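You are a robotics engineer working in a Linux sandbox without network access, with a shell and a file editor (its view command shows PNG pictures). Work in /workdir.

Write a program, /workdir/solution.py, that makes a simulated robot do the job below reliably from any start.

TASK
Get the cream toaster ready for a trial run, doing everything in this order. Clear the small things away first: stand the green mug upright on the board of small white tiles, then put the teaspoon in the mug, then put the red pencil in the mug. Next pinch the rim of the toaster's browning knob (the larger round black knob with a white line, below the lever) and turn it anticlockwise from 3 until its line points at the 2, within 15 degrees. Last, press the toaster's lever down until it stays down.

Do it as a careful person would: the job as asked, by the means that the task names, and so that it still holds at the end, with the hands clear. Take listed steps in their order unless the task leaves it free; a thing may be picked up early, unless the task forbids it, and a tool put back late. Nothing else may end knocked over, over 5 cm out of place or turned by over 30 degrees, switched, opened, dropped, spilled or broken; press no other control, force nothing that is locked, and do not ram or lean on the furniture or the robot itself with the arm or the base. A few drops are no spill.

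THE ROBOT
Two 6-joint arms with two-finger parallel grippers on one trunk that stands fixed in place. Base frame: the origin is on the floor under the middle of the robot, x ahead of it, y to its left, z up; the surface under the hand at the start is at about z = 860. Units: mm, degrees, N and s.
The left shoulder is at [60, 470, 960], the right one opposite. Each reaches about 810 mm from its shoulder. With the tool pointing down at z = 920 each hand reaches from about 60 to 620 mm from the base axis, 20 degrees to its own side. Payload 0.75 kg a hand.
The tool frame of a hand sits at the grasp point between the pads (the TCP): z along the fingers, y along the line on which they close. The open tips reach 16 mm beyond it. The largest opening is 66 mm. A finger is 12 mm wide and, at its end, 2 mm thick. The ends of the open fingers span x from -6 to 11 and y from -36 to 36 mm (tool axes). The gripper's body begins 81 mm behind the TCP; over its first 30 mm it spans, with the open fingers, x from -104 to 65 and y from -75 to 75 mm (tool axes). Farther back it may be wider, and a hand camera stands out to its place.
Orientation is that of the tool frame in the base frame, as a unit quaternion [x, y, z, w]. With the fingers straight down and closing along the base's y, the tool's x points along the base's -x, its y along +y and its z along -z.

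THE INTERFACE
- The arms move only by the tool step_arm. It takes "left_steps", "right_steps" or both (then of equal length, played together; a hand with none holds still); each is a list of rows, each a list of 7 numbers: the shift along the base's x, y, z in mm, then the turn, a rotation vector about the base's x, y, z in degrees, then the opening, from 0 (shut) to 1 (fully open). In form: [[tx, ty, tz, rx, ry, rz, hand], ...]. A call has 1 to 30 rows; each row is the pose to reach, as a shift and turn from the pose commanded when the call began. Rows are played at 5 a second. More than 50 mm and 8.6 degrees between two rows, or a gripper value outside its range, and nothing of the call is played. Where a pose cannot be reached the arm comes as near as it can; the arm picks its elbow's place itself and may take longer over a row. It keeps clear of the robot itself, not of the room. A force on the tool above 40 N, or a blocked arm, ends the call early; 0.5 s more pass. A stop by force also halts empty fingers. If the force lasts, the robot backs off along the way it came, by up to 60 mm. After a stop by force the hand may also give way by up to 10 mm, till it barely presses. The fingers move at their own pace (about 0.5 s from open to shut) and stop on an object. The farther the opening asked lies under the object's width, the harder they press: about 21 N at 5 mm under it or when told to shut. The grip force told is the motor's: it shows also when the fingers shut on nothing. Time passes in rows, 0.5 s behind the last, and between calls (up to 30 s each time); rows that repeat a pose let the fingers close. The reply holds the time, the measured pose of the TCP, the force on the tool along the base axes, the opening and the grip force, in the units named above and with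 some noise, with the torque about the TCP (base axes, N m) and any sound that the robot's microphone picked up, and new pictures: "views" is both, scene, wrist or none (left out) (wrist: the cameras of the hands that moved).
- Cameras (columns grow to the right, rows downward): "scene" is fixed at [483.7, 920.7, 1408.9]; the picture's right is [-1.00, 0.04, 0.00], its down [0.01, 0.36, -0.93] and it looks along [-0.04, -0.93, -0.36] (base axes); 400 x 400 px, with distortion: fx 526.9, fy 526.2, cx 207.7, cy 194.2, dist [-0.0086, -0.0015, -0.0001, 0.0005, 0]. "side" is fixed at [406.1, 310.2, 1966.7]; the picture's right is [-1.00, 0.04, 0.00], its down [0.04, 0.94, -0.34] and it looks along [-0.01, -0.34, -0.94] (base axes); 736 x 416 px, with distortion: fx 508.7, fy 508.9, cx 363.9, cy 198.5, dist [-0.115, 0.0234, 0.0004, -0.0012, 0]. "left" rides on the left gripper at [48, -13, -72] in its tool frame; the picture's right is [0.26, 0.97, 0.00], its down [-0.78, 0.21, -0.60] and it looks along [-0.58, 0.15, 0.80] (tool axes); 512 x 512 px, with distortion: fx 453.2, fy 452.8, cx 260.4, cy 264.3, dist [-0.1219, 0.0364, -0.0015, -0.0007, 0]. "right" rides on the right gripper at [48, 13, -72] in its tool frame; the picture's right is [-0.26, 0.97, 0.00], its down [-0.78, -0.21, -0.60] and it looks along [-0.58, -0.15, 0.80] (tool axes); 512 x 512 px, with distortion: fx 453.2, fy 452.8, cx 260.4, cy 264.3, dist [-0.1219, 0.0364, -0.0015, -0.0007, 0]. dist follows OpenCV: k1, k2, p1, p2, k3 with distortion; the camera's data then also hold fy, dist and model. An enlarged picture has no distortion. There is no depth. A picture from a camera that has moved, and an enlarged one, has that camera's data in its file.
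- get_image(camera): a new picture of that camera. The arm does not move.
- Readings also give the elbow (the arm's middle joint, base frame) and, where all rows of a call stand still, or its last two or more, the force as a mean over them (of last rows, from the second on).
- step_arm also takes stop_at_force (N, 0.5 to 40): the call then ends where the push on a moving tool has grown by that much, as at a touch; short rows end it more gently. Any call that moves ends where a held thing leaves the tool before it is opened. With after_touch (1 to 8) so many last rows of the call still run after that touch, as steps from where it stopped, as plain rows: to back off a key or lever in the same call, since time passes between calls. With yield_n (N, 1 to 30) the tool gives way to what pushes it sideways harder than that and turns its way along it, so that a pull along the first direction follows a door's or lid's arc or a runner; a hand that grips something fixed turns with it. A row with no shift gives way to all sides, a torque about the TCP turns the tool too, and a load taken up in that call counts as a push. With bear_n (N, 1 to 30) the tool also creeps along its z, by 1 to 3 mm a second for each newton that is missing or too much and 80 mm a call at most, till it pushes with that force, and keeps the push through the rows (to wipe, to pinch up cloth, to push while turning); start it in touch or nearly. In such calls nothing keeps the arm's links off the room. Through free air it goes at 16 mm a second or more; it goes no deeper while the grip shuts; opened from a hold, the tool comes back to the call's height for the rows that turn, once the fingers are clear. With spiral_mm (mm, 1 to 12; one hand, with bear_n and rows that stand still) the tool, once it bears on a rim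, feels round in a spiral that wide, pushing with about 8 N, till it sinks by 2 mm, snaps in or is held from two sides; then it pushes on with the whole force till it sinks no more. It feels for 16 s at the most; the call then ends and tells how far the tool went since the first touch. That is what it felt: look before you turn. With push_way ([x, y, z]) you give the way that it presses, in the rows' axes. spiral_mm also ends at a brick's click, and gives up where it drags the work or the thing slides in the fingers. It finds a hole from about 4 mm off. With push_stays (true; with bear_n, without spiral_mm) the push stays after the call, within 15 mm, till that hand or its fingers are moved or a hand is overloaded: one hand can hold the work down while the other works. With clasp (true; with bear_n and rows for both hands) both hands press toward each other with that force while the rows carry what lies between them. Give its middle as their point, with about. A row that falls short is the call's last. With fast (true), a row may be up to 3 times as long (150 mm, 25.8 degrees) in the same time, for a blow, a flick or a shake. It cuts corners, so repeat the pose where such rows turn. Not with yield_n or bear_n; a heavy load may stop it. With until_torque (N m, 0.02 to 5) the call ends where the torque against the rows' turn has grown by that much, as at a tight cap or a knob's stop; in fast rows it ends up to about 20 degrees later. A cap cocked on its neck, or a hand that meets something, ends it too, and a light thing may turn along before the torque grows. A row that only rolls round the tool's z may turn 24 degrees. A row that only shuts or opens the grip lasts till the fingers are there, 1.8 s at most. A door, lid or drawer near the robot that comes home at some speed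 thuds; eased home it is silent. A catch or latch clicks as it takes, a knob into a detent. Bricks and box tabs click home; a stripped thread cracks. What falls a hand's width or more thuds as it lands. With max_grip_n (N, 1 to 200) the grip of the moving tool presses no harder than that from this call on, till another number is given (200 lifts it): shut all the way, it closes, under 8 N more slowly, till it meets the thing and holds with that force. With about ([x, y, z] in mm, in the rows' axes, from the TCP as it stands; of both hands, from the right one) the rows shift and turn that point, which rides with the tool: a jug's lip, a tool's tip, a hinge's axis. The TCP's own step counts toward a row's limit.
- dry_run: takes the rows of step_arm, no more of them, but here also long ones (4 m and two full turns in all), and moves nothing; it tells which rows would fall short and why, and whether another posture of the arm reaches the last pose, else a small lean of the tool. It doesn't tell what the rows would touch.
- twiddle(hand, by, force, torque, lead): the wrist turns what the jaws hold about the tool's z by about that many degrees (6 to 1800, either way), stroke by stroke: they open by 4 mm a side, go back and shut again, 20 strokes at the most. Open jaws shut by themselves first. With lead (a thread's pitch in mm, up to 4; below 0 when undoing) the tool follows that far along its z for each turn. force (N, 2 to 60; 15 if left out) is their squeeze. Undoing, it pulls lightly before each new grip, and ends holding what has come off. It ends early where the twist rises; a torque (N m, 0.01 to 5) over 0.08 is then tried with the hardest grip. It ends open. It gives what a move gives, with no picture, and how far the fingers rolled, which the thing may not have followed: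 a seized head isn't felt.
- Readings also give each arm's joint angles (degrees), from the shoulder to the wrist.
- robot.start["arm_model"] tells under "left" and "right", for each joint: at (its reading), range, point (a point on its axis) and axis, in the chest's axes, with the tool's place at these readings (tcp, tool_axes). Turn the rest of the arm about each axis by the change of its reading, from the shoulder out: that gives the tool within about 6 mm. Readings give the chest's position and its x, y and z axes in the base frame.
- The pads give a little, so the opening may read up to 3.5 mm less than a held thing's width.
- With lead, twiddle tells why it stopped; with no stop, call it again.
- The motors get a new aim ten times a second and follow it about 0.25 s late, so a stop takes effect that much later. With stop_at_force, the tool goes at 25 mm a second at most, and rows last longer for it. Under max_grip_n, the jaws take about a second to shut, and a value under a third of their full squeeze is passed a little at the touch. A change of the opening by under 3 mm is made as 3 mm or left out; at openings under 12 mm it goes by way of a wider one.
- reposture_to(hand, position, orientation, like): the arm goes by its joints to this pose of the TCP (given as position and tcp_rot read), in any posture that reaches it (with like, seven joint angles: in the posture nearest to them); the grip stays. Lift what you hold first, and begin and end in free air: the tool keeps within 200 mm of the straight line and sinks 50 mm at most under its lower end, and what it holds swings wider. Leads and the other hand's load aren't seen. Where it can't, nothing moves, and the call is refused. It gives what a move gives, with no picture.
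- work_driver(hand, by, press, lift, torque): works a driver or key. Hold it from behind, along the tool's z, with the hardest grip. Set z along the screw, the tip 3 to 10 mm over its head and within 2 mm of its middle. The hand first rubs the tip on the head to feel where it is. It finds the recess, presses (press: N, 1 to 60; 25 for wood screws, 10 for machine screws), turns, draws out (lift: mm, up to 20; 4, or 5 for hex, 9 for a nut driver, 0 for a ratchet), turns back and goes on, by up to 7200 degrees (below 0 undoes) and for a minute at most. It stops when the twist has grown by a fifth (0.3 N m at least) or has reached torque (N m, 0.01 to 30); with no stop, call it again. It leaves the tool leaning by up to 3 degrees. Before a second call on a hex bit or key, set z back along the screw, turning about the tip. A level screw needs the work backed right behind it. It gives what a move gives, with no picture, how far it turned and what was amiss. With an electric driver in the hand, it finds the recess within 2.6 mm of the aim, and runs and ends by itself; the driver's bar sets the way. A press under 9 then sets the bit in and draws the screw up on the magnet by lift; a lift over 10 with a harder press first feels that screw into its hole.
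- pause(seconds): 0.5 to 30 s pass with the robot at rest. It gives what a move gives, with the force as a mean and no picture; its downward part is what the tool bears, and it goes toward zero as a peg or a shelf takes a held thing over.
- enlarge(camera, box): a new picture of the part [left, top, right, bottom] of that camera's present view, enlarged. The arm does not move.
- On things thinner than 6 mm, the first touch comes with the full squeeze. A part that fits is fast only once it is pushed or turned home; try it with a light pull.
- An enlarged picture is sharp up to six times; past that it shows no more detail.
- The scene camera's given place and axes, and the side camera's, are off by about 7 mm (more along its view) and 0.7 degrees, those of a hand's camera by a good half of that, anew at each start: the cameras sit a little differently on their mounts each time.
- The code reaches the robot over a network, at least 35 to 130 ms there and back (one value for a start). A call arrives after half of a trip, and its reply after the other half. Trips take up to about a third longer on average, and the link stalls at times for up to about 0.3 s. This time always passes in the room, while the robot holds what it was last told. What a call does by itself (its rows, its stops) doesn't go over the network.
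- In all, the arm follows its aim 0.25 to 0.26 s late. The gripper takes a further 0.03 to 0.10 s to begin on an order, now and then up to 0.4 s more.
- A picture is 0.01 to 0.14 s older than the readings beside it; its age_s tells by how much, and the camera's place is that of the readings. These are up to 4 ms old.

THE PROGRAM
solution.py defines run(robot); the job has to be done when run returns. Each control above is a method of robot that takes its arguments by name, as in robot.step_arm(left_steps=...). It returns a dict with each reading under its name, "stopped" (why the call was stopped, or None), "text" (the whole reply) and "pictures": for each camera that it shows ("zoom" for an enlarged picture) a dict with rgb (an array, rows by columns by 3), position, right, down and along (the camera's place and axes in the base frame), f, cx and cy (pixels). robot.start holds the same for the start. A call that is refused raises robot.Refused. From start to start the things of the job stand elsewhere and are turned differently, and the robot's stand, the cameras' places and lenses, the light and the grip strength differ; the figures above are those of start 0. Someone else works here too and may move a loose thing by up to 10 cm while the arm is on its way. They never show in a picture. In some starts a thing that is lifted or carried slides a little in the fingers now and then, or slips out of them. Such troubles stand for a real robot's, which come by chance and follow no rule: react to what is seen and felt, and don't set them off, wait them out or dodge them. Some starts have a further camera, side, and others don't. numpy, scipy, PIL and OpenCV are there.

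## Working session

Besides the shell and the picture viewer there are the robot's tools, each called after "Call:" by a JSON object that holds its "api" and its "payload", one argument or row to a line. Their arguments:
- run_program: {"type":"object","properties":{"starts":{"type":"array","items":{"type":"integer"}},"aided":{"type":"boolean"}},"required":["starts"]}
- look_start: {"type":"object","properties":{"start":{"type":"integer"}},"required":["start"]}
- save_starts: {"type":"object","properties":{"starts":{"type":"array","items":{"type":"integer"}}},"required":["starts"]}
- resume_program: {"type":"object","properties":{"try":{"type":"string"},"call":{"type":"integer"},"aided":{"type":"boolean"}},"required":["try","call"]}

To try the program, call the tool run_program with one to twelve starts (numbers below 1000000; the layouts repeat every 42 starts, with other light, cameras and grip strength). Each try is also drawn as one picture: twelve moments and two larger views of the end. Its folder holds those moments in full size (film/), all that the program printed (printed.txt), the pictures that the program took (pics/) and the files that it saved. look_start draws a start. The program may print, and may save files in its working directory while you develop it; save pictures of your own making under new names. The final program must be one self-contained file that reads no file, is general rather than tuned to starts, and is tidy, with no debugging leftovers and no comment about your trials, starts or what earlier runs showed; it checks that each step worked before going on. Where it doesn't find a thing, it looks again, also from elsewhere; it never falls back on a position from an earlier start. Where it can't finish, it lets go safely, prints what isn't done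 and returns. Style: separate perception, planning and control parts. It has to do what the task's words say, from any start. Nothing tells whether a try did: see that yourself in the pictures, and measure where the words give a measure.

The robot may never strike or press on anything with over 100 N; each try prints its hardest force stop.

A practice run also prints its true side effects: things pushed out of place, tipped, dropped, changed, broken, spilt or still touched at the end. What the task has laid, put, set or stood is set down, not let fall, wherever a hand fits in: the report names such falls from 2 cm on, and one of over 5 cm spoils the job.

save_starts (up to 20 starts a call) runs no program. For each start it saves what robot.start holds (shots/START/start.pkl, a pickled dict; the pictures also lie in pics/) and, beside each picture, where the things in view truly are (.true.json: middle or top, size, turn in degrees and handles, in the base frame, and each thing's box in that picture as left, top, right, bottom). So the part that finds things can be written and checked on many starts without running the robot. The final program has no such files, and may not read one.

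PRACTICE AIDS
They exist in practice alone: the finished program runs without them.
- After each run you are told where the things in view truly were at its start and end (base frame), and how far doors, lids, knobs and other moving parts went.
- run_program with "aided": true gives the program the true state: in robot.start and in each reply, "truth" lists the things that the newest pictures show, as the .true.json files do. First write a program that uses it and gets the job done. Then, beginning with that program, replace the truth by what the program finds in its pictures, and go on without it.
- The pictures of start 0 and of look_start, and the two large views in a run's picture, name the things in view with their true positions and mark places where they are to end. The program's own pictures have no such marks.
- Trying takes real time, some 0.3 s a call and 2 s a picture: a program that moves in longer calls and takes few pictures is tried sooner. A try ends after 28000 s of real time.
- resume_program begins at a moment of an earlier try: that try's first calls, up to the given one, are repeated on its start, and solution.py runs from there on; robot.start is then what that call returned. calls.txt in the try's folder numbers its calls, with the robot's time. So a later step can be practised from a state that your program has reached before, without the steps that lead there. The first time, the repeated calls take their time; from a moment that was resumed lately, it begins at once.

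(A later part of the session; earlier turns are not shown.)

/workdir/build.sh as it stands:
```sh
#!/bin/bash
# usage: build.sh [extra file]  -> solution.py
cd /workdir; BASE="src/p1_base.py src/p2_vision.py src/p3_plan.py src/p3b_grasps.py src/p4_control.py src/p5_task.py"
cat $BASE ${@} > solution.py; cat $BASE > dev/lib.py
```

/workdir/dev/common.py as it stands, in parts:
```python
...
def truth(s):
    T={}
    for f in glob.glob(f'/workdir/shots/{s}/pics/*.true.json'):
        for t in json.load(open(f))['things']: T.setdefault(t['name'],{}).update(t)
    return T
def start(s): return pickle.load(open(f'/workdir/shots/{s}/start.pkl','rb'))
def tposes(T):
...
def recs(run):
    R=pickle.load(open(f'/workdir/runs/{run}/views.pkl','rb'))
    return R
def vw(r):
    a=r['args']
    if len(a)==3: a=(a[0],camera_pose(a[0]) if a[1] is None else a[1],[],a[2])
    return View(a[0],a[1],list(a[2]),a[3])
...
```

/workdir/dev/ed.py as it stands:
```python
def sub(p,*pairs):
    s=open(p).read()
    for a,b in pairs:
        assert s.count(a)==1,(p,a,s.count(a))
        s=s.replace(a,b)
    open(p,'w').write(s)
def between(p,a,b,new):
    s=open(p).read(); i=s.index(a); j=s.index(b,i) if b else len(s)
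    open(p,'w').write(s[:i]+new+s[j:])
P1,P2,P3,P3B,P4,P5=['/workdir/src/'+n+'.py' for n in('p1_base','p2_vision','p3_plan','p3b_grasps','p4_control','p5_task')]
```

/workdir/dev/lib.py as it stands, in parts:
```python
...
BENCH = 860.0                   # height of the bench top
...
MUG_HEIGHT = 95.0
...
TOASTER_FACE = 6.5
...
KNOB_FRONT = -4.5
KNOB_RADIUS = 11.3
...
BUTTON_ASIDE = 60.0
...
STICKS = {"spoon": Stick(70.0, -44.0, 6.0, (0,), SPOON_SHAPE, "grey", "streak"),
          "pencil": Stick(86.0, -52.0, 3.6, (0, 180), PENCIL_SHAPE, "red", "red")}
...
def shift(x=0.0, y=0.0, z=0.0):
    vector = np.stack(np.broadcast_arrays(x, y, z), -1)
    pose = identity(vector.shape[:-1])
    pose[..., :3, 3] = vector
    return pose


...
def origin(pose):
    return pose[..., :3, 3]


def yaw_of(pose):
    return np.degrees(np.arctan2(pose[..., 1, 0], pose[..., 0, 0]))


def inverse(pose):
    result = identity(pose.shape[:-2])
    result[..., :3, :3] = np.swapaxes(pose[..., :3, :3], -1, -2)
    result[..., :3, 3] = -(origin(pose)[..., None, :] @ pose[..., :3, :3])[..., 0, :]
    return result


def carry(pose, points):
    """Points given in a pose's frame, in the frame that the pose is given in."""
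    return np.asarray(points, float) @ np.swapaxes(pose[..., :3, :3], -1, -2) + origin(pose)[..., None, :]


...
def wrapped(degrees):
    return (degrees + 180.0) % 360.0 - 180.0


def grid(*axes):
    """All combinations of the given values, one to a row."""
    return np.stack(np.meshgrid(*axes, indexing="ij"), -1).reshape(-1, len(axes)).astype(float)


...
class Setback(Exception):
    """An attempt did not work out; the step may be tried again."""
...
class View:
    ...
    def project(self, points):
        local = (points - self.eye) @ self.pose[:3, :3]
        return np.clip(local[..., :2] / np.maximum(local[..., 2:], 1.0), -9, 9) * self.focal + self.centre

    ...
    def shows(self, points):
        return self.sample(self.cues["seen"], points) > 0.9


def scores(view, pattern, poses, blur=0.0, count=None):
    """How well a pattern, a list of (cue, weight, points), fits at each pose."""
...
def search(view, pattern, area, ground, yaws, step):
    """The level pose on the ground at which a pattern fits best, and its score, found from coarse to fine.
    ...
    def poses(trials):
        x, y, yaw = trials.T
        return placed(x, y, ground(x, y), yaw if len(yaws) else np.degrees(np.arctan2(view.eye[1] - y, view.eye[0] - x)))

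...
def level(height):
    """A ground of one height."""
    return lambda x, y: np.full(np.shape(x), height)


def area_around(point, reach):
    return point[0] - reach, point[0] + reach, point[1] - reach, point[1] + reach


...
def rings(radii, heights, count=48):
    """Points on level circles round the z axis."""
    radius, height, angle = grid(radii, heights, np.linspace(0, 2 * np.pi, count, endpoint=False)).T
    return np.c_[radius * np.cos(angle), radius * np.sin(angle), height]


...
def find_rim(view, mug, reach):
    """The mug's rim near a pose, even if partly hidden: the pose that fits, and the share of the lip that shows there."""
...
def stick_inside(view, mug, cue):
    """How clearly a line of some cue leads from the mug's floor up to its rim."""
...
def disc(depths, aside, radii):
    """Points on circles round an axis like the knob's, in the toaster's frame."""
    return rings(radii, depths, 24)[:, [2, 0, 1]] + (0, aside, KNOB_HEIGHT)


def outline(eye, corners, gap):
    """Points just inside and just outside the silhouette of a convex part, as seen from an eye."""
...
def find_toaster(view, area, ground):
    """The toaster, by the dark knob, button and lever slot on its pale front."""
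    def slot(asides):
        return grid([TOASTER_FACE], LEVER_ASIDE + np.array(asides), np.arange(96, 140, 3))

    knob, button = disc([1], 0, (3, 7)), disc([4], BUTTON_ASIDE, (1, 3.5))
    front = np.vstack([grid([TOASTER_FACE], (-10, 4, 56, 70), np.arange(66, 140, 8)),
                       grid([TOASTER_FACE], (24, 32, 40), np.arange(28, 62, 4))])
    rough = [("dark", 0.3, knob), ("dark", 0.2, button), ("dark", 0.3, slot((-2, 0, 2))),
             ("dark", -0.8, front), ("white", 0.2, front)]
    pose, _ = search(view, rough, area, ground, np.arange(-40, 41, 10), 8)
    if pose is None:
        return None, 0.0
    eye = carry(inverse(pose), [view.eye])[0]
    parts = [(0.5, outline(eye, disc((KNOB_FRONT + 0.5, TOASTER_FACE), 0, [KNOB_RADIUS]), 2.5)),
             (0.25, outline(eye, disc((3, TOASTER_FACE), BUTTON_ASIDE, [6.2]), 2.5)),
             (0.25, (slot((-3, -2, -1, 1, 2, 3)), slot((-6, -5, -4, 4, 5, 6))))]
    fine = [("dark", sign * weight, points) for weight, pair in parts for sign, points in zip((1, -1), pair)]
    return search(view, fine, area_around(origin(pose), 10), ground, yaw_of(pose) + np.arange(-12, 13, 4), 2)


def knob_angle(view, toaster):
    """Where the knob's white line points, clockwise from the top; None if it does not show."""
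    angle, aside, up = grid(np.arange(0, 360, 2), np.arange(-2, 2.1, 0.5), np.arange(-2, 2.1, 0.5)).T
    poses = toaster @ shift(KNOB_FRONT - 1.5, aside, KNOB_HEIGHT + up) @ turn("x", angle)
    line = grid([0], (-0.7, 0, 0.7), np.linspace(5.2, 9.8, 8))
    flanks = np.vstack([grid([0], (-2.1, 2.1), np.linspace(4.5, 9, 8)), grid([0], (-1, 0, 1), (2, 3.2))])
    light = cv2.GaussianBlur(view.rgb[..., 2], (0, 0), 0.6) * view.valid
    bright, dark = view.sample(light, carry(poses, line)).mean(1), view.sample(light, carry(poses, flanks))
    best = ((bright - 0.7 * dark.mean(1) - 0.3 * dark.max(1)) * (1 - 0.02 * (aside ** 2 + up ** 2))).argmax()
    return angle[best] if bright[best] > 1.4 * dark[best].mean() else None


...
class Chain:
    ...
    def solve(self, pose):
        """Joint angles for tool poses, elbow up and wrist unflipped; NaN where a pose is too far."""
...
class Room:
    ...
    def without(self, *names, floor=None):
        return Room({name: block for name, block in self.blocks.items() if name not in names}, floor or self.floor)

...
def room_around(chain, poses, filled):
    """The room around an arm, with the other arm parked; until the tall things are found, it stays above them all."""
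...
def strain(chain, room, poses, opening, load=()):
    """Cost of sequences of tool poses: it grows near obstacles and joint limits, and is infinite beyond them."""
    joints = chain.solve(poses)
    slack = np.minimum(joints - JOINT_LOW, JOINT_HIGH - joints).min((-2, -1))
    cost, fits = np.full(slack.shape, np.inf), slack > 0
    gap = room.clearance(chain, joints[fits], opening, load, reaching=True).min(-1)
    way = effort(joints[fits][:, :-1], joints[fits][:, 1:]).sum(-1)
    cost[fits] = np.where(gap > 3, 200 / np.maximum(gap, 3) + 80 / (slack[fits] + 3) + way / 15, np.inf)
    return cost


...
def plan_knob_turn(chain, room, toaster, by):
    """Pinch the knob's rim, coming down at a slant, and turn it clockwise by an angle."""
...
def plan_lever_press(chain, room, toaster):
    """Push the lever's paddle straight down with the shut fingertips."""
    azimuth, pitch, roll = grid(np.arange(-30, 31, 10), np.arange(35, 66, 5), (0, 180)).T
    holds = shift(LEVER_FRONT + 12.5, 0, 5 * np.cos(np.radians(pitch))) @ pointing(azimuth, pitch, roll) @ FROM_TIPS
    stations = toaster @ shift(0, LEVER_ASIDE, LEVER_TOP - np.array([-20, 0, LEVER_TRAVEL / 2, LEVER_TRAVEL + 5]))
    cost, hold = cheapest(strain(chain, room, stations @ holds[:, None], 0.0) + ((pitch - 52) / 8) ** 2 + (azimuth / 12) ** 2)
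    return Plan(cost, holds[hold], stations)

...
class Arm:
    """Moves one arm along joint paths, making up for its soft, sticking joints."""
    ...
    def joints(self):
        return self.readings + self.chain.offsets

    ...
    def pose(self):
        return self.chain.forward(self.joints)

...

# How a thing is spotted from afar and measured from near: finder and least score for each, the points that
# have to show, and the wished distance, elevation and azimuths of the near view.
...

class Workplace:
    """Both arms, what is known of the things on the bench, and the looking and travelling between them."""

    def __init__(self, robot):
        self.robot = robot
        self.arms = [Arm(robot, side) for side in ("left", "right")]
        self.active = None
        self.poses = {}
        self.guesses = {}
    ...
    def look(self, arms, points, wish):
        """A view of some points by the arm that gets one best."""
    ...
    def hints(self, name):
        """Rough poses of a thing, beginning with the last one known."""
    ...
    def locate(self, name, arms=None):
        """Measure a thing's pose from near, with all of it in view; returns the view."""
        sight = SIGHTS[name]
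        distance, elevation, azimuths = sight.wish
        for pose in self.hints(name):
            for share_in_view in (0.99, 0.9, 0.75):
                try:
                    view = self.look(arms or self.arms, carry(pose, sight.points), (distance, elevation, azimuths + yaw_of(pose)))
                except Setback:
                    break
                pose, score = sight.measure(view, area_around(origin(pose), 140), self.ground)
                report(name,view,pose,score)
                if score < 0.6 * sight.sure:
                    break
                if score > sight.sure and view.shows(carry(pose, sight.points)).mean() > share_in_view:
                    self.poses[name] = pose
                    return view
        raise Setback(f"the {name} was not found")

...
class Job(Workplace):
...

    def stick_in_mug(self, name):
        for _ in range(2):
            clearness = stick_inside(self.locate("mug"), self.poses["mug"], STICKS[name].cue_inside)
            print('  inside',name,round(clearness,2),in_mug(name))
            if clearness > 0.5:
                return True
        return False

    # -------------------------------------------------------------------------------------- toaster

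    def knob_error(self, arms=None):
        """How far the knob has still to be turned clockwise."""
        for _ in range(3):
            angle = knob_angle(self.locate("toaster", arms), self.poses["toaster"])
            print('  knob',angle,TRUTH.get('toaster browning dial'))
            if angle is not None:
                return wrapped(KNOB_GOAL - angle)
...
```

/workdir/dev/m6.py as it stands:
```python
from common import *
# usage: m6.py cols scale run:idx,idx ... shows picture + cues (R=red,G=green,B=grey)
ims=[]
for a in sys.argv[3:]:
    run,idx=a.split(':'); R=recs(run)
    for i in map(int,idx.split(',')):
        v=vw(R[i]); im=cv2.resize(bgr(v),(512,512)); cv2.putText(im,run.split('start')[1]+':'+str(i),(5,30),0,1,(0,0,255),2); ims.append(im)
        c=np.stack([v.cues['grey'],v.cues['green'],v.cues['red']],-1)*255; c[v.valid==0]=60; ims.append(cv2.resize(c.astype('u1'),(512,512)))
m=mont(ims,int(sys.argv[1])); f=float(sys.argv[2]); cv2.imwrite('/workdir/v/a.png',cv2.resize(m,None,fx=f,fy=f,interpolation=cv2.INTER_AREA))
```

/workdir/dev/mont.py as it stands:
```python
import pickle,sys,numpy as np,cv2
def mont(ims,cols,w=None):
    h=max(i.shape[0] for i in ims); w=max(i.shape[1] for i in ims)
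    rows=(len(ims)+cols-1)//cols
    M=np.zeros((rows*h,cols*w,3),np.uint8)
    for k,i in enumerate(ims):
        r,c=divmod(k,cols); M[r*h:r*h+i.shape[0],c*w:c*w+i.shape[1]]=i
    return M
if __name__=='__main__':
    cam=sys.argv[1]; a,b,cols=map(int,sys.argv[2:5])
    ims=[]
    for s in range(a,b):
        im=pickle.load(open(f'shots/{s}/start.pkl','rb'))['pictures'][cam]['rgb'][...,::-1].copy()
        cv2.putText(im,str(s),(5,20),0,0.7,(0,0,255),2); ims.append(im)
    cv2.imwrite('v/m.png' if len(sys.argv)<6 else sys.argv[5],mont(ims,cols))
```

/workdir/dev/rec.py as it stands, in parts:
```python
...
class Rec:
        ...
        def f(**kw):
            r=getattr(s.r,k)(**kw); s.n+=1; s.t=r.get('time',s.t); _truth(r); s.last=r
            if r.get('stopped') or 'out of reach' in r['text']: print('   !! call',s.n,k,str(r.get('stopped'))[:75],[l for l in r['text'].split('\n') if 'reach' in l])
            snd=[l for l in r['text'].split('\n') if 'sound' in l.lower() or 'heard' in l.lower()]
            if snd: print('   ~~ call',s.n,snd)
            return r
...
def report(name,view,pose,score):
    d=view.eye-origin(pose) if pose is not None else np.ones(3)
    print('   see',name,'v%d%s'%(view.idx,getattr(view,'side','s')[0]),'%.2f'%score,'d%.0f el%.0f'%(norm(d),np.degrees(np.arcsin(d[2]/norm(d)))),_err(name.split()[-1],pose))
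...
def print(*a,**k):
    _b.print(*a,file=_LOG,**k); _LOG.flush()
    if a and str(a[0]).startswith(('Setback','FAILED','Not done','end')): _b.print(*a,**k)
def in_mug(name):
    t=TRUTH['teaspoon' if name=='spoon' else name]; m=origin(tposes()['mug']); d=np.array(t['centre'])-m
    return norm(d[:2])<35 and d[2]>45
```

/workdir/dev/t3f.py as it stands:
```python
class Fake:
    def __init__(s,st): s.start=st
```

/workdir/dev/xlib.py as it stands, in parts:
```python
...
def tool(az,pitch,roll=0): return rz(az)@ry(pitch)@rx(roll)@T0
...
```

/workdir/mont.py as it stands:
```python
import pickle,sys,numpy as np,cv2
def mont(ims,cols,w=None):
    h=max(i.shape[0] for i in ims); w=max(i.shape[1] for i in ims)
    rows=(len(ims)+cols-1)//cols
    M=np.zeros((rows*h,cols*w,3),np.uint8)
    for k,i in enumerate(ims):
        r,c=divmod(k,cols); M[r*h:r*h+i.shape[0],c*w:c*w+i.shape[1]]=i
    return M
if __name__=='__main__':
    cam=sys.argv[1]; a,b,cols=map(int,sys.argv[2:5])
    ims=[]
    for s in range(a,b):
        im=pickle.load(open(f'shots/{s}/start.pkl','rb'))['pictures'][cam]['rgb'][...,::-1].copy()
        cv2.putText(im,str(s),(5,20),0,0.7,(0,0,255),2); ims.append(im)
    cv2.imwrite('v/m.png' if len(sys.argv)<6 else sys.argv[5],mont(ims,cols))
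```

Call:
{"api": "run_program", "payload": {
  "starts": [18,6,5,0],
  "aided": true
}}

```text
start 18: the program ran to its end; ended at 350 s after 161 calls; force stops 0; side effects: none; picture: runs/016_start18/film.png
truly, at the start (base frame, mm): mug middle [613.0, 148.0, 907.0], turned -1.0 degrees; tile sample board middle [380.0, 250.0, 871.0], turned -90.0 degrees; teaspoon middle [344.0, -4.0, 867.0], turned -91.0 degrees; pencil middle [455.0, -239.0, 864.0], turned 76.0 degrees; toaster browning dial middle [511.0, -80.0, 898.0], turned to 100.0 degrees (shut 0.0, open 250.0); toaster lever middle [621.0, -50.0, 986.0], slid to -0.0 (shut 0.0, open 76.0); toaster cancel button middle [515.0, -20.0, 898.0], slid to -0.0 (shut 0.0, open 2.0)
truly, at the end (base frame, mm): mug middle [379.0, 231.0, 930.0], turned -86.0 degrees; tile sample board middle [380.0, 250.0, 871.0], turned -90.0 degrees; teaspoon middle [378.0, 226.0, 954.0], turned 91.0 degrees; pencil middle [362.0, 237.0, 960.0], turned 55.0 degrees; toaster browning dial middle [512.0, -80.0, 898.0], turned to 50.1 degrees (shut 0.0, open 250.0); toaster lever middle [621.0, -50.0, 911.0], slid to 75.4 (shut 0.0, open 76.0); marked panel middle [380.0, 540.0, 875.0], turned -90.0 degrees; MDF panel middle [380.0, 830.0, 875.0], turned -90.0 degrees
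truly, parts that move: toaster browning dial turns from 0 (shut) to 250 (open) degrees: 100 at the start, 48.1 to 100 on the way, 50.1 at the end; toaster lever slides from 0 (shut) to 76 (open) mm: -0 at the start, -0 to 75.7 on the way, 75.4 at the end; toaster cancel button slides from 0 (shut) to 2 (open) mm: -0 at the start, -0 to -0 on the way, -0 at the end; vacuum lifter plunger slides from 0 (shut) to 20 (open) mm: -0 at the start, -0 to -0 on the way, -0 at the end; vacuum release button slides from 0 (shut) to 4 (open) mm: -0 at the start, -0 to -0 on the way, -0 at the end
end 161 350.4

start 6: the program ran to its end; ended at 423 s after 203 calls; force stops 2, the hardest at 40 N; side effects: none; picture: runs/016_start6/film.png
truly, at the start (base frame, mm): mug middle [602.0, 82.0, 907.0], turned 29.0 degrees; tile sample board middle [359.0, 217.0, 871.0], turned -88.0 degrees; teaspoon middle [438.0, 23.0, 867.0], turned 25.0 degrees; pencil middle [422.0, -166.0, 864.0], turned 47.0 degrees; toaster browning dial middle [552.0, -120.0, 898.0], turned to 100.0 degrees (shut 0.0, open 250.0); toaster lever middle [661.0, -90.0, 986.0], slid to -0.0 (shut 0.0, open 76.0); marked panel middle [420.0, 500.0, 875.0], turned -90.0 degrees; toaster cancel button middle [555.0, -60.0, 898.0], slid to -0.0 (shut 0.0, open 2.0)
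truly, at the end (base frame, mm): mug middle [364.0, 202.0, 930.0], turned -66.0 degrees; tile sample board middle [359.0, 217.0, 871.0], turned -88.0 degrees; teaspoon middle [355.0, 196.0, 954.0], turned 90.0 degrees; pencil middle [341.0, 205.0, 961.0], turned 65.0 degrees; toaster browning dial middle [553.0, -113.0, 898.0], turned to 50.1 degrees (shut 0.0, open 250.0); toaster lever middle [663.0, -86.0, 911.0], slid to 75.4 (shut 0.0, open 76.0); marked panel middle [420.0, 500.0, 875.0], turned -90.0 degrees
truly, parts that move: toaster browning dial turns from 0 (shut) to 250 (open) degrees: 100 at the start, 50.1 to 100.2 on the way, 50.1 at the end; toaster lever slides from 0 (shut) to 76 (open) mm: -0 at the start, -0 to 76 on the way, 75.4 at the end; toaster cancel button slides from 0 (shut) to 2 (open) mm: -0 at the start, -0 to -0 on the way, -0 at the end; vacuum lifter plunger slides from 0 (shut) to 20 (open) mm: -0 at the start, -0 to -0 on the way, -0 at the end; vacuum release button slides from 0 (shut) to 4 (open) mm: -0 at the start, -0 to -0 on the way, -0 at the end
Setback: the right arm reports: stopped in row 12 (right hand): the held thing left the tool; the commanded pose is now the measured one.
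end 203 422.5

start 5: the program ran to its end; ended at 641 s after 272 calls; force stops 7, the hardest at 40 N; side effects: none; picture: runs/016_start5/film.png
truly, at the start (base frame, mm): mug middle [752.0, 201.0, 907.0], turned -81.0 degrees; tile sample board middle [433.0, 341.0, 871.0], turned -96.0 degrees; teaspoon middle [436.0, 68.0, 867.0], turned 20.0 degrees; pencil middle [448.0, -98.0, 864.0], turned 15.0 degrees; toaster lever middle [711.0, 34.0, 986.0], slid to -0.0 (shut 0.0, open 76.0); marked panel middle [470.0, 624.0, 875.0], turned -90.0 degrees
truly, at the end (base frame, mm): mug middle [449.0, 341.0, 930.0], turned -16.0 degrees; tile sample board middle [433.0, 341.0, 871.0], turned -96.0 degrees; teaspoon middle [443.0, 365.0, 955.0], turned -116.0 degrees; pencil middle [450.0, 340.0, 961.0], turned -19.0 degrees; toaster browning dial middle [601.0, 5.0, 898.0], turned to 50.4 degrees (shut 0.0, open 250.0); toaster lever middle [710.0, 34.0, 911.0], slid to 75.4 (shut 0.0, open 76.0); marked panel middle [470.0, 624.0, 875.0], turned -90.0 degrees
truly, parts that move: toaster lever slides from 0 (shut) to 76 (open) mm: -0 at the start, -0 to 75.8 on the way, 75.4 at the end; toaster browning dial turns from 0 (shut) to 250 (open) degrees: 100 at the start, 44.3 to 100.7 on the way, 50.4 at the end; toaster cancel button slides from 0 (shut) to 2 (open) mm: -0 at the start, -0 to -0 on the way, -0 at the end; vacuum lifter plunger slides from 0 (shut) to 20 (open) mm: -0 at the start, -0 to -0 on the way, -0 at the end; vacuum release button slides from 0 (shut) to 4 (open) mm: -0 at the start, -0 to -0 on the way, -0 at the end
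Setback: the left arm reports: stopped in row 18 (left hand): the force on the tool passed its limit at 40 N (the readings are from after the stop); the commanded pose is now the measured one.
Setback: the left arm reports: stopped in row 10 (left hand): the force on the tool passed its limit at 40 N (the readings are from after the stop); the commanded pose is now the measured one.
end 272 641.0

start 0: the program ran to its end; ended at 331 s after 156 calls; force stops 2, the hardest at 40 N; side effects: none; picture: runs/016_start0/film.png
truly, at the start (base frame, mm): mug middle [608.0, -30.0, 907.0], turned -161.0 degrees; tile sample board middle [397.0, 157.0, 871.0], turned -178.0 degrees; teaspoon middle [337.0, -170.0, 867.0], turned 61.0 degrees; pencil middle [482.0, -306.0, 864.0], turned -5.0 degrees; toaster browning dial middle [551.0, -219.0, 898.0], turned to 100.0 degrees (shut 0.0, open 250.0); toaster lever middle [661.0, -189.0, 986.0], slid to -0.0 (shut 0.0, open 76.0); marked panel middle [420.0, 401.0, 875.0], turned -90.0 degrees; MDF panel middle [420.0, 691.0, 875.0], turned -90.0 degrees; toaster cancel button middle [555.0, -159.0, 898.0], slid to -0.0 (shut 0.0, open 2.0); sanding block middle [620.0, 540.0, 875.0], turned -90.0 degrees
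truly, at the end (base frame, mm): mug middle [395.0, 152.0, 930.0], turned -113.0 degrees; tile sample board middle [397.0, 157.0, 871.0], turned -178.0 degrees; teaspoon middle [403.0, 192.0, 954.0], turned -96.0 degrees; pencil middle [412.0, 184.0, 960.0], turned -118.0 degrees; toaster browning dial middle [551.0, -219.0, 898.0], turned to 49.7 degrees (shut 0.0, open 250.0); toaster lever middle [661.0, -189.0, 911.0], slid to 75.4 (shut 0.0, open 76.0); marked panel middle [420.0, 401.0, 875.0], turned -90.0 degrees
truly, parts that move: toaster browning dial turns from 0 (shut) to 250 (open) degrees: 100 at the start, 48.8 to 100.2 on the way, 49.7 at the end; toaster lever slides from 0 (shut) to 76 (open) mm: -0 at the start, -0 to 76 on the way, 75.4 at the end; toaster cancel button slides from 0 (shut) to 2 (open) mm: -0 at the start, -0 to -0 on the way, -0 at the end; vacuum lifter plunger slides from 0 (shut) to 20 (open) mm: -0 at the start, -0 to -0 on the way, -0 at the end; vacuum release button slides from 0 (shut) to 4 (open) mm: -0 at the start, -0 to -0 on the way, -0 at the end
end 156 331.1
```

```bash
cd /workdir; cat > dev/lg.sh <<'E'
#!/bin/bash
# compact log: lg.sh run [from-pattern] [n]
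grep -v -e "see hint" -e "^   board" -e "push " /workdir/runs/$1/log.txt | sed -e 's/step_arm stopped in //; s/the force on the tool passed its limit.*/FORCE/; s/the held thing left the tool.*/SLIP/; s/  */ /g; s/{.name.*angle.: \([0-9.]*\).*/\1/' | awk '/^ feel/{printf " f(%s,%s,%s)",$2,$3,$4; f=1; next} {if(f) print ""; f=0; print}' | awk -v p="${2:-==}" '$0~p{on=1} on' | head -${3:-200} | cut -c1-170
E
chmod +x dev/lg.sh; dev/lg.sh 016_start5 "== standing" 75
```

```text
== standing the mug on the tile board 32 88.6
 see mug v12l 0.84 d313 el68 [-3.6 4.7 0. 0.3]
 plan carry the mug left 66 tilt 12 lean 40 [19. 46. 48. -2. 44. 78.]
 see rim mug v13l 0.66 d228 el62 [-4. 4.3 0. 0.3]
 width 4.4
 peek gripped v14 w 4.4 F [ 9. -3. -6.] inhand [-0.7 -2.8 14. ] z [865.0, 1023.0] tilt 39
 !! call 48 row 8 (left hand): FORCE
 peek carried v15 w 4.4 F [16. -7. -1.] inhand [ 0.5 -0. 11.1] z [896.0, 1002.0] tilt 5
 see confirm board v16s 0.32 d1681 el27 [-64.5 62.6 0. -7.4]
 f(16.0,5.9,12.6) f(12.0,0.4,12.1) f(8.0,2.5,9.6) f(4.0,0.1,9.5)
 peek down v17 w 4.2 F [ 1. -3. 20.] inhand [ 0.9 -2.2 8.4] z [882.0, 980.0] tilt 2
 see mug v18l 0.66 d313 el68 [-2. 2.3 0. 4.4]
== putting the teaspoon in the mug 64 146.6
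 see spoon v21l 0.94 d248 el82 [-3. 3. 0. -0.3]
 plan put the spoon in the mug left 24 tilt 10 lean 0 [ 55. 38. 68. -10. 71. 78.]
 f(-3.0,0.1,0.7)
 width 8.1
 peek lifted v23 w 8.1 F [-1. 0. -9.] inhand [-1.3 -4.8 1.1] z [929.0, 946.0] tilt 2
 see confirm mug v24s 0.64 d1715 el27 [ 2.3 -3.3 0. 125. ]
 peek above v25 w 8.1 F [ 9. -8. -0.] inhand [-0.2 4.3 -0.3] z [1007.0, 1148.0] tilt 81
 peek inside v26 w 8.1 F [ 2. -1. 6.] inhand [0.3 3.5 0.6] z [891.0, 1031.0] tilt 81
 see mug v27l 0.70 d313 el70 [-2.8 2.4 0. 5.7]
 inside spoon 0.76 True
== putting the pencil in the mug 92 191.4
 see pencil v30l 0.88 d263 el70 [4.7 4.7 0. 0.2]
 plan shift the pencil right 44 tilt 10 lean 0 [ 47. 32. 80. -6. 60. -145.]
 plan shift the pencil right 44 tilt 10 lean 0 [ 47. 32. 80. -6. 60. -145.]
 f(-3.0,0.8,0.2)
 width 6.0
 peek lifted v33 w 6.0 F [ 2. -0. -9.] inhand [-6.1 4.5 -0.6] z [926.0, 936.0] tilt 3
 f(-3.0,1.2,-0.1)
 see pencil v34r 0.96 d267 el82 [-2. 8.4 0. 0.3]
 plan put the pencil in the mug left 28 tilt 20 lean 0 [ 45. 41. 65. 16. 61. -52.]
 f(-3.0,0.1,0.7)
 width 6.0
 peek lifted v36 w 6.0 F [-1. 1. -9.] inhand [-7.2 1.9 3.4] z [931.0, 940.0] tilt 3
 see confirm mug v37s 0.62 d1716 el27 [ 2.6 -3.6 0. 124.9]
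 peek above v38 w 5.5 F [ 2. 2. -7.] inhand [-1.4 -1.2 5.3] z [1005.0, 1177.0] tilt 86
 peek inside v39 w 5.5 F [-1. 0. 12.] inhand [-1.4 -0.5 5.2] z [892.0, 1064.0] tilt 85
 see mug v40l 0.70 d304 el68 [-3.2 3.2 0. -2.2]
 inside pencil 1.0 True
== turning the knob to 2 147 308.6
 plan turn the knob left 38 tilt 62 lean 0 [ 54. 64. 34. -62. 59. 71.]
 see toaster v41l 0.91 d276 el36 [-2.2 3.8 0. 0.2]
 knob 102.0 {'name': 'toaster browning dial', 'centre': [602.0, 4.0, 898.0], 'handles': [[601.0, 4.0, 898.0]], 'moves': 'turns', 'axis': [1.0, 0.0, 0.0], 'pivot': [607.0,
 plan turn the knob left 45 tilt 63 lean 0 [ 54. 66. 29. -61. 61. 68.]
 width 22.1
 !! call 167 row 4 (left hand): FORCE
 !! call 170 row 13 (left hand): FORCE
 !! call 172 row 18 (left hand): FORCE
Setback: the left arm reports: stopped in row 18 (left hand): FORCE
 see toaster v42l 0.85 d283 el42 [-1.7 4.4 0. 0.6]
 knob 104.0 {'name': 'toaster browning dial', 'centre': [602.0, 3.0, 898.0], 'handles': [[601.0, 3.0, 898.0]], 'moves': 'turns', 'axis': [1.0, 0.0, 0.0], 'pivot': [608.0,
 plan turn the knob left 43 tilt 62 lean 0 [ 54. 66. 29. -61. 61. 69.]
 see toaster v43l 0.87 d279 el33 [-1.5 4.9 0. 0.3]
 knob 102.0 {'name': 'toaster browning dial', 'centre': [602.0, 3.0, 898.0], 'handles': [[601.0, 3.0, 898.0]], 'moves': 'turns', 'axis': [1.0, 0.0, 0.0], 'pivot': [608.0,
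 plan turn the knob left 46 tilt 63 lean 0 [ 54. 66. 29. -61. 61. 68.]
 width 22.6
 !! call 201 row 4 (left hand): FORCE
 !! call 203 row 30 (left hand): FORCE
 !! call 206 row 10 (left hand): FORCE
Setback: the left arm reports: stopped in row 10 (left hand): FORCE
 see toaster v44l 0.88 d277 el37 [0.1 4.8 0. 0.5]
 knob 90.0 {'name': 'toaster browning dial', 'centre': [601.0, 6.0, 898.0], 'handles': [[600.0, 6.0, 898.0]], 'moves': 'turns', 'axis': [1.0, -0.01, 0.0], 'pivot': [607.0
 plan turn the knob left 40 tilt 62 lean 0 [ 54. 65. 32. -62. 60. 70.]
 see toaster v45l 0.91 d288 el40 [-1.1 4.7 0. -0.3]
 knob 90.0 {'name': 'toaster browning dial', 'centre': [601.0, 6.0, 898.0], 'handles': [[600.0, 6.0, 898.0]], 'moves': 'turns', 'axis': [1.0, -0.01, 0.0], 'pivot': [607.0
 plan turn the knob left 32 tilt 66 lean 0 [ 54. 60. 44. -70. 53. 84.]
 width 22.4
 ~~ call 229 ['heard: click']
 see toaster v46l 0.94 d282 el38 [-1.8 4.5 0. 0.2]
 knob 52.0 {'name': 'toaster browning dial', 'centre': [601.0, 5.0, 898.0], 'handles': [[600.0, 5.0, 898.0]], 'moves': 'turns', 'axis': [1.0, -0.01, 0.0], 'pivot': [607.0
== pressing the lever down 235 563.8
 plan press the lever left 30 tilt 55 lean 0 [ 48. 40. 47. -40. 52. -129.]
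 plan press the lever left 30 tilt 55 lean 0 [ 48. 40. 47. -40. 52. -129.]
```

```bash
cd /workdir; dev/lg.sh 016_start6 "== putting the pencil" 60; grep -h "push " runs/016_start6/log.txt | tail -6 | cut -c1-120
```

```text
== putting the pencil in the mug 101 243.2
 see pencil v29r 0.96 d267 el79 [6.8 8.5 0. 0.3]
 plan put the pencil in the mug right 45 tilt 20 lean 0 [ 38. 12. 114. 6. 34. -14.]
 f(-3.0,-0.0,0.5)
 width 6.1
 peek lifted v31 w 6.1 F [ 0. -0. -9.] inhand [11.8 -0.2 -4.3] z [932.0, 941.0] tilt 4
 see confirm mug v32s 0.72 d1220 el30 [ 1.3 -0.1 0. -3.2]
 peek above v33 w 6.1 F [ -5. -17. -4.] inhand [ 6.3 3.8 -2.7] z [1017.0, 1189.0] tilt 96
 peek inside v34 w 6.1 F [0. 4. 5.] inhand [ 5.9 3. -3.2] z [900.0, 1072.0] tilt 96
 see mug v35r 0.74 d318 el60 [-2.3 0.9 0. 2.4]
 inside pencil 0.5 True
== turning the knob to 2 129 292.9
 plan turn the knob right 30 tilt 62 lean 0 [ 47. 33. 93. -93. 36. 127.]
 see toaster v36r 0.92 d289 el38 [3.1 6.7 0. 0.2]
 see toaster v37r 0.72 d287 el39 [ 3.5 5.5 0. 40.7]
 knob 142.0 {'name': 'toaster browning dial', 'centre': [552.0, -120.0, 898.0], 'handles': [[551.0, -120.0, 898.0]], 'moves': 'turns', 'axis': [1.0, 0.0, 0.0], 'pivot': [
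 plan turn the knob right 62 tilt 64 lean 0 [ 20. 39. 84. 82. 50. -53.]
 width 24.5
 !! call 147 row 12 (right hand): SLIP
 ~~ call 147 ['heard: click']
Setback: the right arm reports: stopped in row 12 (right hand): SLIP
 see toaster v38r 0.68 d279 el38 [ 3.4 7.7 0. -0.5]
 knob 96.0 {'name': 'toaster browning dial', 'centre': [553.0, -113.0, 898.0], 'handles': [[552.0, -113.0, 898.0]], 'moves': 'turns', 'axis': [1.0, -0.02, 0.0], 'pivot': 
 plan turn the knob right 30 tilt 63 lean 0 [ 48. 34. 92. -94. 35. 133.]
 see toaster v39r 0.92 d293 el38 [ 3.1 6.9 0. -0.7]
 knob 100.0 {'name': 'toaster browning dial', 'centre': [553.0, -113.0, 898.0], 'handles': [[552.0, -113.0, 898.0]], 'moves': 'turns', 'axis': [1.0, -0.02, 0.0], 'pivot':
 plan turn the knob right 30 tilt 63 lean 0 [ 48. 34. 93. -94. 36. 133.]
 width 22.7
 ~~ call 164 ['heard: click']
 see toaster v40r 0.92 d290 el38 [ 3.2 7.2 0. -0.4]
 knob 50.0 {'name': 'toaster browning dial', 'centre': [553.0, -113.0, 898.0], 'handles': [[552.0, -113.0, 898.0]], 'moves': 'turns', 'axis': [1.0, -0.03, 0.0], 'pivot': 
== pressing the lever down 170 368.1
 plan press the lever right 25 tilt 45 lean 0 [ 49. 35. 50. -36. 67. -124.]
 plan press the lever right 25 tilt 45 lean 0 [ 49. 35. 50. -36. 67. -124.]
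 see toaster v41r 0.94 d284 el37 [ 3.8 6.7 0. -0.5]
 lever 76.11318795979656
end 203 422.5
   push 44.8 3.6 36.2 [  0.5   0.1 -48.4  -0.1  -0.5   0.2] [13.3, 12.9, 19.4]
   push 48.4 3.0 39.2 [  0.4   0.1 -51.4   0.2  -0.4  -0. ] [1.9, 0.8, 15.4]
   push 51.4 2.8 41.9 [  0.4  -0.2 -54.1   0.6  -0.3  -0.1] [11.9, 12.2, 21.0]
   push 54.1 20.1 16.8 [ -2.   -1.7 -74.2  -1.    1.2  -0.2] [3.6, 3.7, 13.6]
   push 74.2 0.7 39.9 [ -1.9  -1.8 -74.9  -0.3   0.   -0.2] [4.3, 8.9, 24.6]
   push 74.9 0.1 44.7 [ -1.4  -1.5 -75.    0.1  -0.3  -0.5] [-1.0, 5.1, 27.1]
```

```bash
cd /workdir/dev; python m6.py 4 0.7 016_start6:37,35
```

```text
(no output)
```

View /workdir/v/a.png

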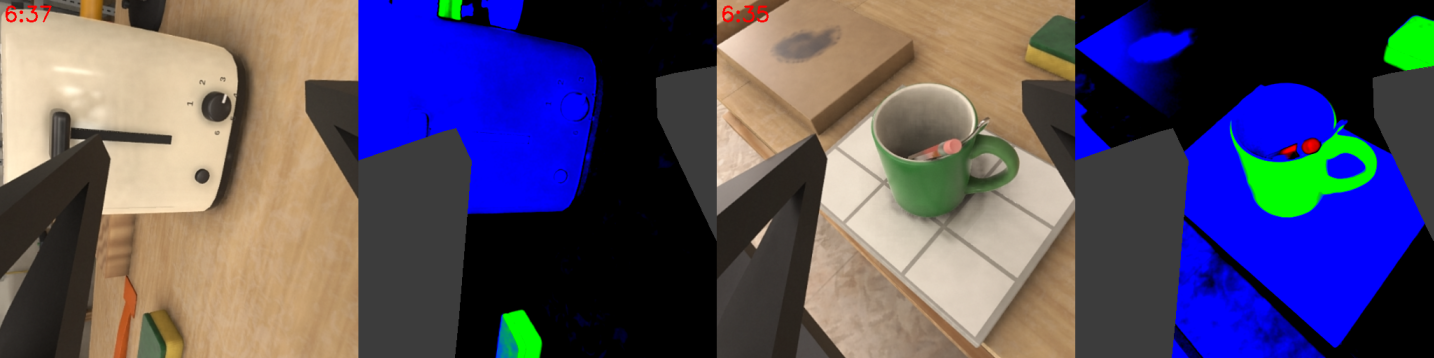

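```bash
cd /workdir/dev && python - <<'E'
from ed import *
sub(P2,('yaw_of(pose) + np.arange(-12, 13, 4), 2)','np.arange(-45, 46, 3), 2)'))
sub(P3B,('''    cost[fits] = np.where(gap > 3, 200 / np.maximum(gap, 3) + 80 / (slack[fits] + 3) + way / 15, np.inf)
''','''    stretch = np.maximum(54 - joints[fits][..., 2].min(-1), 0)
    cost[fits] = np.where(gap > 3, 200 / np.maximum(gap, 3) + 80 / (slack[fits] + 3) + way / 15 + stretch ** 2 / 8, np.inf)
'''),('it grows near obstacles and joint limits, and is infinite beyond them','it grows near obstacles, joint limits and full stretch; infinite beyond them'))
E
cd ..; ./build.sh; cd dev; cat > t19.py <<'E'
from common import *
import os
for run in sorted(os.listdir('../runs')):
    if run<'012' or not os.path.exists(f'../runs/{run}/views.pkl'): continue
    R=recs(run); out=[]
    for i,r in enumerate(R):
        if 'locate' not in r.get('by',[]) or not {'prepare','knob_error','press_lever','lever_down'}&set(r['by']): continue
        P=tposes(r['truth']); v=vw(r); t=time.time(); p,s=find_toaster(v,area_around(origin(P['toaster']),140),level(860.))
        out.append('%d:%.2f %.0f,%.0f,%.1f'%(i,s,*(origin(p)-origin(P['toaster']))[:2],yaw_of(p)))
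    print(run,' | '.join(out),'%.1fs'%(time.time()-t))
E
python t19.py; cat > t20.py <<'E'
from common import *
from t3f import Fake
for s in range(40):
    st=start(s); P=tposes(truth(s)); C=[Arm(Fake(st),k).chain for k in('left','right')]; P['mug']=P['board']; out=f'{s}:'
    pl=[plan_knob_turn(c,room_around(c,P,60).without('knobs','lever',floor=BENCH),P['toaster'],-50) for c in C]; i=np.argmin([p.cost for p in pl]); p=pl[i]
    out+='k%s%.0f/q%.0f'%('LR'[i],p.cost,C[i].solve(p.stations@p.hold)[:,2].min())
    pl=[plan_lever_press(c,room_around(c,P,60).without('lever'),P['toaster']) for c in C]; i=np.argmin([p.cost for p in pl]); p=pl[i]
    out+=' l%s%.0f/q%.0f'%('LR'[i],p.cost,C[i].solve(p.stations@p.hold)[:,2].min())
    print(out,end=' | ',flush=True)
E
python t20.py
```

```text
013_start18 11:0.70 5,-1,-0.8 | 28:0.91 6,-1,-0.1 | 31:0.91 5,-1,0.0 | 34:0.90 6,-2,-0.4 0.5s
014_start0 11:0.66 4,-0,0.8 0.5s
014_start18 11:0.74 5,-1,-0.3 0.5s
014_start5 11:0.46 -4,3,-1.2 | 12:0.75 -3,3,1.1 0.5s
014_start6 11:0.70 3,7,0.1 0.5s
016_start0 11:0.65 2,-2,-0.1 | 33:0.86 3,-1,1.9 | 34:0.81 2,-2,1.5 | 35:0.88 1,-2,0.3 0.5s
016_start18 11:0.74 5,-1,0.0 | 34:0.89 5,-1,0.1 | 35:0.95 4,-1,0.3 | 36:0.93 4,-0,-0.3 0.5s
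016_start5 11:0.68 -4,4,-0.8 | 41:0.91 -2,4,0.8 | 42:0.85 -2,4,0.7 | 43:0.87 -2,5,0.4 | 44:0.87 -1,5,-0.1 | 45:0.91 -1,5,-0.3 | 46:0.94 -2,5,0.0 | 47:0.89 -1,4,-0.1 0.5s
016_start6 11:0.79 3,7,1.1 | 36:0.92 3,6,0.6 | 37:0.72 3,5,40.8 | 38:0.69 3,8,-0.5 | 39:0.92 3,7,-0.9 | 40:0.92 3,7,-0.4 | 41:0.94 4,7,-0.6 0.5s
0:kR30/q98 lR24/q76 | 1:kR31/q59 lL29/q51 | 2:kR32/q51 lR35/q51 | 3:kR30/q84 lR23/q61 | 4:kR30/q69 lR25/q57 | 5:kL86/q34 lL34/q53 | 6:kR29/q74 lR24/q57 | 7:kR32/q55 lR31/q50 | 8:kR29/q78 lR24/q61 | 9:kL40/q44 lL29/q54 | 10:kR32/q52 lR33/q56 | 11:kR31/q60 lL29/q54 | 12:kR33/q51 lL31/q51 | 13:kR30/q70 lR25/q56 | 14:kL34/q50 lL27/q54 | 15:kR29/q74 lR24/q53 | 16:kR30/q73 lR24/q53 | 17:kR29/q74 lR24/q53 | 18:kR29/q75 lR24/q54 | 19:kR31/q59 lL29/q51 | 20:kR33/q53 lL30/q51 | 21:kR31/q64 lR27/q53 | 22:kR30/q65 lR27/q55 | 23:kR44/q42 lL46/q47 | 24:kR29/q77 lR24/q61 | 25:kR30/q69 lR25/q57 | 26:kR32/q54 lL33/q56 | 27:kR30/q88 lR23/q65 | 28:kR30/q73 lR25/q61 | 29:kR34/q51 lL29/q56 | 30:kR29/q76 lR24/q59 | 31:kR30/q87 lR23/q64 | 32:kR32/q109 lR24/q86 | 33:kR29/q77 lR24/q60 | 34:kR30/q66 lR27/q58 | 35:kR29/q74 lR24/q53 | 36:kL31/q56 lL25/q57 | 37:kL34/q52 lL27/q55 | 38:kR32/q109 lR24/q86 | 39:kR31/q105 lR24/q82 | 
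```

```bash
cd /workdir/dev; cat > t21.py <<'E'
from common import *
import lib
R=recs('016_start6'); ims=[]
for i in (37,38,11):
    v=vw(R[i]); P=tposes(R[i]['truth'])['toaster']; P=shift(3,6.5)@P
    calls=[]; o=lib.search
    def spy(*a):
        r=o(*a); calls.append((a[1],r)); return r
    lib.search=spy; p,s=find_toaster(v,area_around(origin(P),140),level(860.)); lib.search=o
    print(i,[(origin(r[0])[:2],yaw_of(r[0]).round(),round(r[1],2)) for _,r in calls])
    im=np.dstack([v.cues['dark']*200]*3).astype('u1')
    for pose,col in((p,(0,0,255)),(P,(0,255,0))):
        print([round(float(scores(v,[(c,1,pts)],pose[None])[0]),2) for c,w,pts in calls[1][0]])
        for c,w,pts in calls[1][0][::2]:
            for u in v.project(carry(pose,pts)).astype(int): cv2.circle(im,tuple(map(int,u)),0,col)
    ims.append(im)
cv2.imwrite('/workdir/v/a.png',mont(ims,3))
E
python t21.py
```

```text
37 [(array([ 564.3, -110.8]), np.float64(47.0), np.float32(0.89)), (array([ 555.5, -114.6]), np.float64(41.0), np.float32(0.72))]
[0.89, 0.03, 0.85, 0.48, 0.82, 0.04]
[0.94, 0.39, 0.94, 0.25, 0.72, 0.02]
38 [(array([ 558.9, -100. ]), np.float64(-2.0), np.float32(0.97)), (array([ 556.6, -104.9]), np.float64(-0.0), np.float32(0.69))]
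[0.94, 0.25, 0.93, 0.0, 0.99, 0.55]
[0.94, 0.26, 0.82, 0.04, 0.99, 0.55]
11 [(array([ 555.7, -112.8]), np.float64(4.0), np.float32(0.99)), (array([ 555.4, -112.8]), np.float64(1.0), np.float32(0.79))]
[0.75, 0.05, 0.85, 0.0, 0.9, 0.01]
[0.72, 0.07, 0.75, 0.03, 0.8, 0.11]
```

View /workdir/v/a.png

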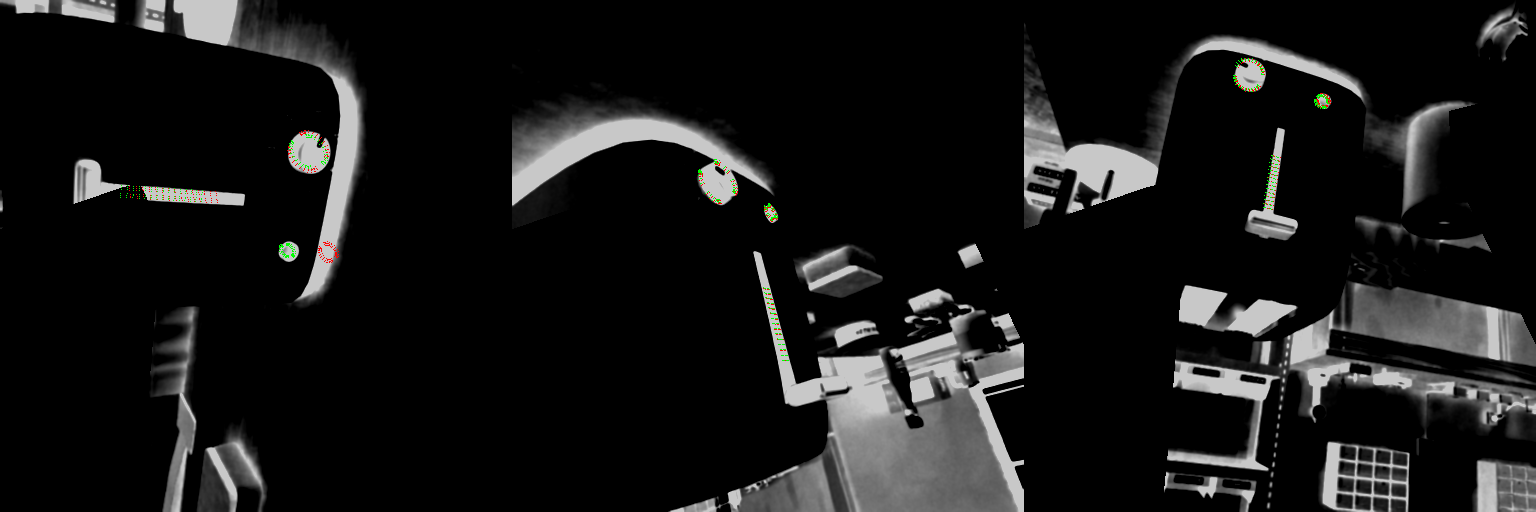

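```bash
cd /workdir/dev && python - <<'E'
from ed import *
between(P2,'    rough = [("dark", 0.3, knob)','def knob_angle(','''    rough = [("dark", 0.3, knob), ("dark", 0.2, button), ("dark", 0.3, slot((-2, 0, 2))), ("dark", -0.8, front),
             ("dark", -0.4, disc([TOASTER_FACE], BUTTON_ASIDE, (11, 14))), ("white", 0.2, front)]
    pose, score = search(view, rough, area, ground, np.arange(-40, 41, 10), 8)
    for reach in () if pose is None else (10, 4):
        eye = carry(inverse(pose), [view.eye])[0]
        parts = [(0.45, outline(eye, disc((KNOB_FRONT + 0.5, TOASTER_FACE), 0, [KNOB_RADIUS]), 2.5)),
                 (0.3, outline(eye, disc((3, TOASTER_FACE), BUTTON_ASIDE, [6.2]), 2.5)),
                 (0.25, (slot((-3, -2, -1, 1, 2, 3)), slot((-6, -5, -4, 4, 5, 6))))]
        fine = [("dark", sign * weight, points) for weight, pair in parts for sign, points in zip((1, -1), pair)]
        pose, score = search(view, fine, area_around(origin(pose), reach), ground, yaw_of(pose) + np.arange(-12, 13, 3), 2)
    return pose, score


''')
between(P5,'# How a thing is spotted','class Workplace','''# How a thing is spotted from afar and measured from near: finder and least score for each, by how much its yaw may
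# differ from the one expected, the points that have to show, and the near view's distance, elevation and azimuths.
Sight = namedtuple("Sight", "spot hint measure sure slew points wish")
ALL_ROUND = (0, 360)
TOASTER_POINTS = np.array([(-5, -15, 24), (-5, -15, 52), (-5, 15, 24), (0, 68, 37), (0, 30, 80), (0, 30, 120), (-16, 30, 162)])
find_spoon, find_pencil = (partial(find_stick, STICKS[name]) for name in ("spoon", "pencil"))
SIGHTS = {
    "board": Sight(find_board, 0.5, find_board, 0.5, 180, grid((-110, 0, 110), (-80, 0, 80), [0]), (320, 68, ALL_ROUND)),
    "mug": Sight(find_mug, 0.42, find_mug, 0.48, 180, rings([46], (45, MUG_HEIGHT), 8), (240, 62, ALL_ROUND)),
    "spoon": Sight(find_spoon, 0.3, find_spoon, 0.52, 180, grid(np.linspace(-78, 78, 9), (-8, 8), [0]), (250, 80, ALL_ROUND)),
    "pencil": Sight(find_pencil, 0.1, find_pencil, 0.55, 180, grid(np.linspace(-92, 92, 9), (-4, 4), [0]), (270, 80, ALL_ROUND)),
    "toaster": Sight(find_toaster_top, 0.55, find_toaster, 0.5, 9, TOASTER_POINTS, (240, 25, (-25, 25))),
}


''')
between(P5,'        for pose in self.hints(name):\n            for share','        raise Setback(f"the {name} was not found")','''        for guess in self.hints(name):
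            for share_in_view in (0.99, 0.9, 0.75):
                try:
                    view = self.look(arms or self.arms, carry(guess, sight.points), (distance, elevation, azimuths + yaw_of(guess)))
                except Setback:
                    break
                pose, score = sight.measure(view, area_around(origin(guess), 140), self.ground)
                report(name,view,pose,score)
                if score < 0.6 * sight.sure:
                    break
                plausible = score > sight.sure and abs(wrapped(yaw_of(pose) - yaw_of(guess))) <= sight.slew
                if plausible and view.shows(carry(pose, sight.points)).mean() > share_in_view:
                    self.poses[name] = pose
                    return view
                guess = pose
''')
between(P5,'    def stick_in_mug(','    # -------------------------------------------------------------------------------------- toaster','''    def stick_in_mug(self, name):
        """Whether a stick shows inside the mug; one that leans towards the camera needs a view from another side."""
        sight, view = SIGHTS["mug"], self.locate("mug")
        for views_left in (2, 1, 0):
            mug, _ = find_rim(view, self.poses["mug"], 5)
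            clearness = stick_inside(view, mug, STICKS[name].cue_inside)
            print('  inside',name,round(clearness,2),in_mug(name))
            if clearness > 0.52 or not views_left:
                return clearness > 0.52
            x, y, _ = origin(mug) - view.eye
            view = self.look(self.arms, carry(mug, sight.points), (250, 70, np.degrees(np.arctan2(y, x)) + (70, 290)))

''')
E
cd ..; ./build.sh; cd dev; python t19.py
```

```text
013_start18 11:0.72 5,-1,-0.9 | 28:0.90 6,-0,-0.2 | 31:0.93 5,-1,-0.1 | 34:0.91 6,-2,-0.5 0.8s
014_start0 11:0.67 4,-0,0.8 0.8s
014_start18 11:0.75 5,-1,-0.1 0.8s
014_start5 11:0.51 -4,4,-0.9 | 12:0.76 -2,3,1.1 0.8s
014_start6 11:0.72 3,7,0.1 0.8s
016_start0 11:0.67 2,-2,-0.2 | 33:0.86 3,-1,1.9 | 34:0.80 2,-2,1.2 | 35:0.87 1,-2,0.9 0.8s
016_start18 11:0.75 4,-1,-0.1 | 34:0.93 5,-1,-0.1 | 35:0.95 5,-0,0.2 | 36:0.94 4,-0,-0.1 0.8s
016_start5 11:0.70 -4,4,-0.6 | 41:0.91 -2,4,0.4 | 42:0.88 -2,4,1.0 | 43:0.87 -2,5,0.0 | 44:0.88 -0,5,-0.2 | 45:0.91 -1,5,-0.0 | 46:0.93 -2,5,0.3 | 47:0.90 -1,4,-0.1 0.7s
016_start6 11:0.80 3,7,1.2 | 36:0.93 3,7,0.6 | 37:0.86 3,6,0.6 | 38:0.69 4,8,-0.4 | 39:0.93 3,7,-0.8 | 40:0.92 3,7,-0.7 | 41:0.94 4,7,-0.5 0.7s
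```

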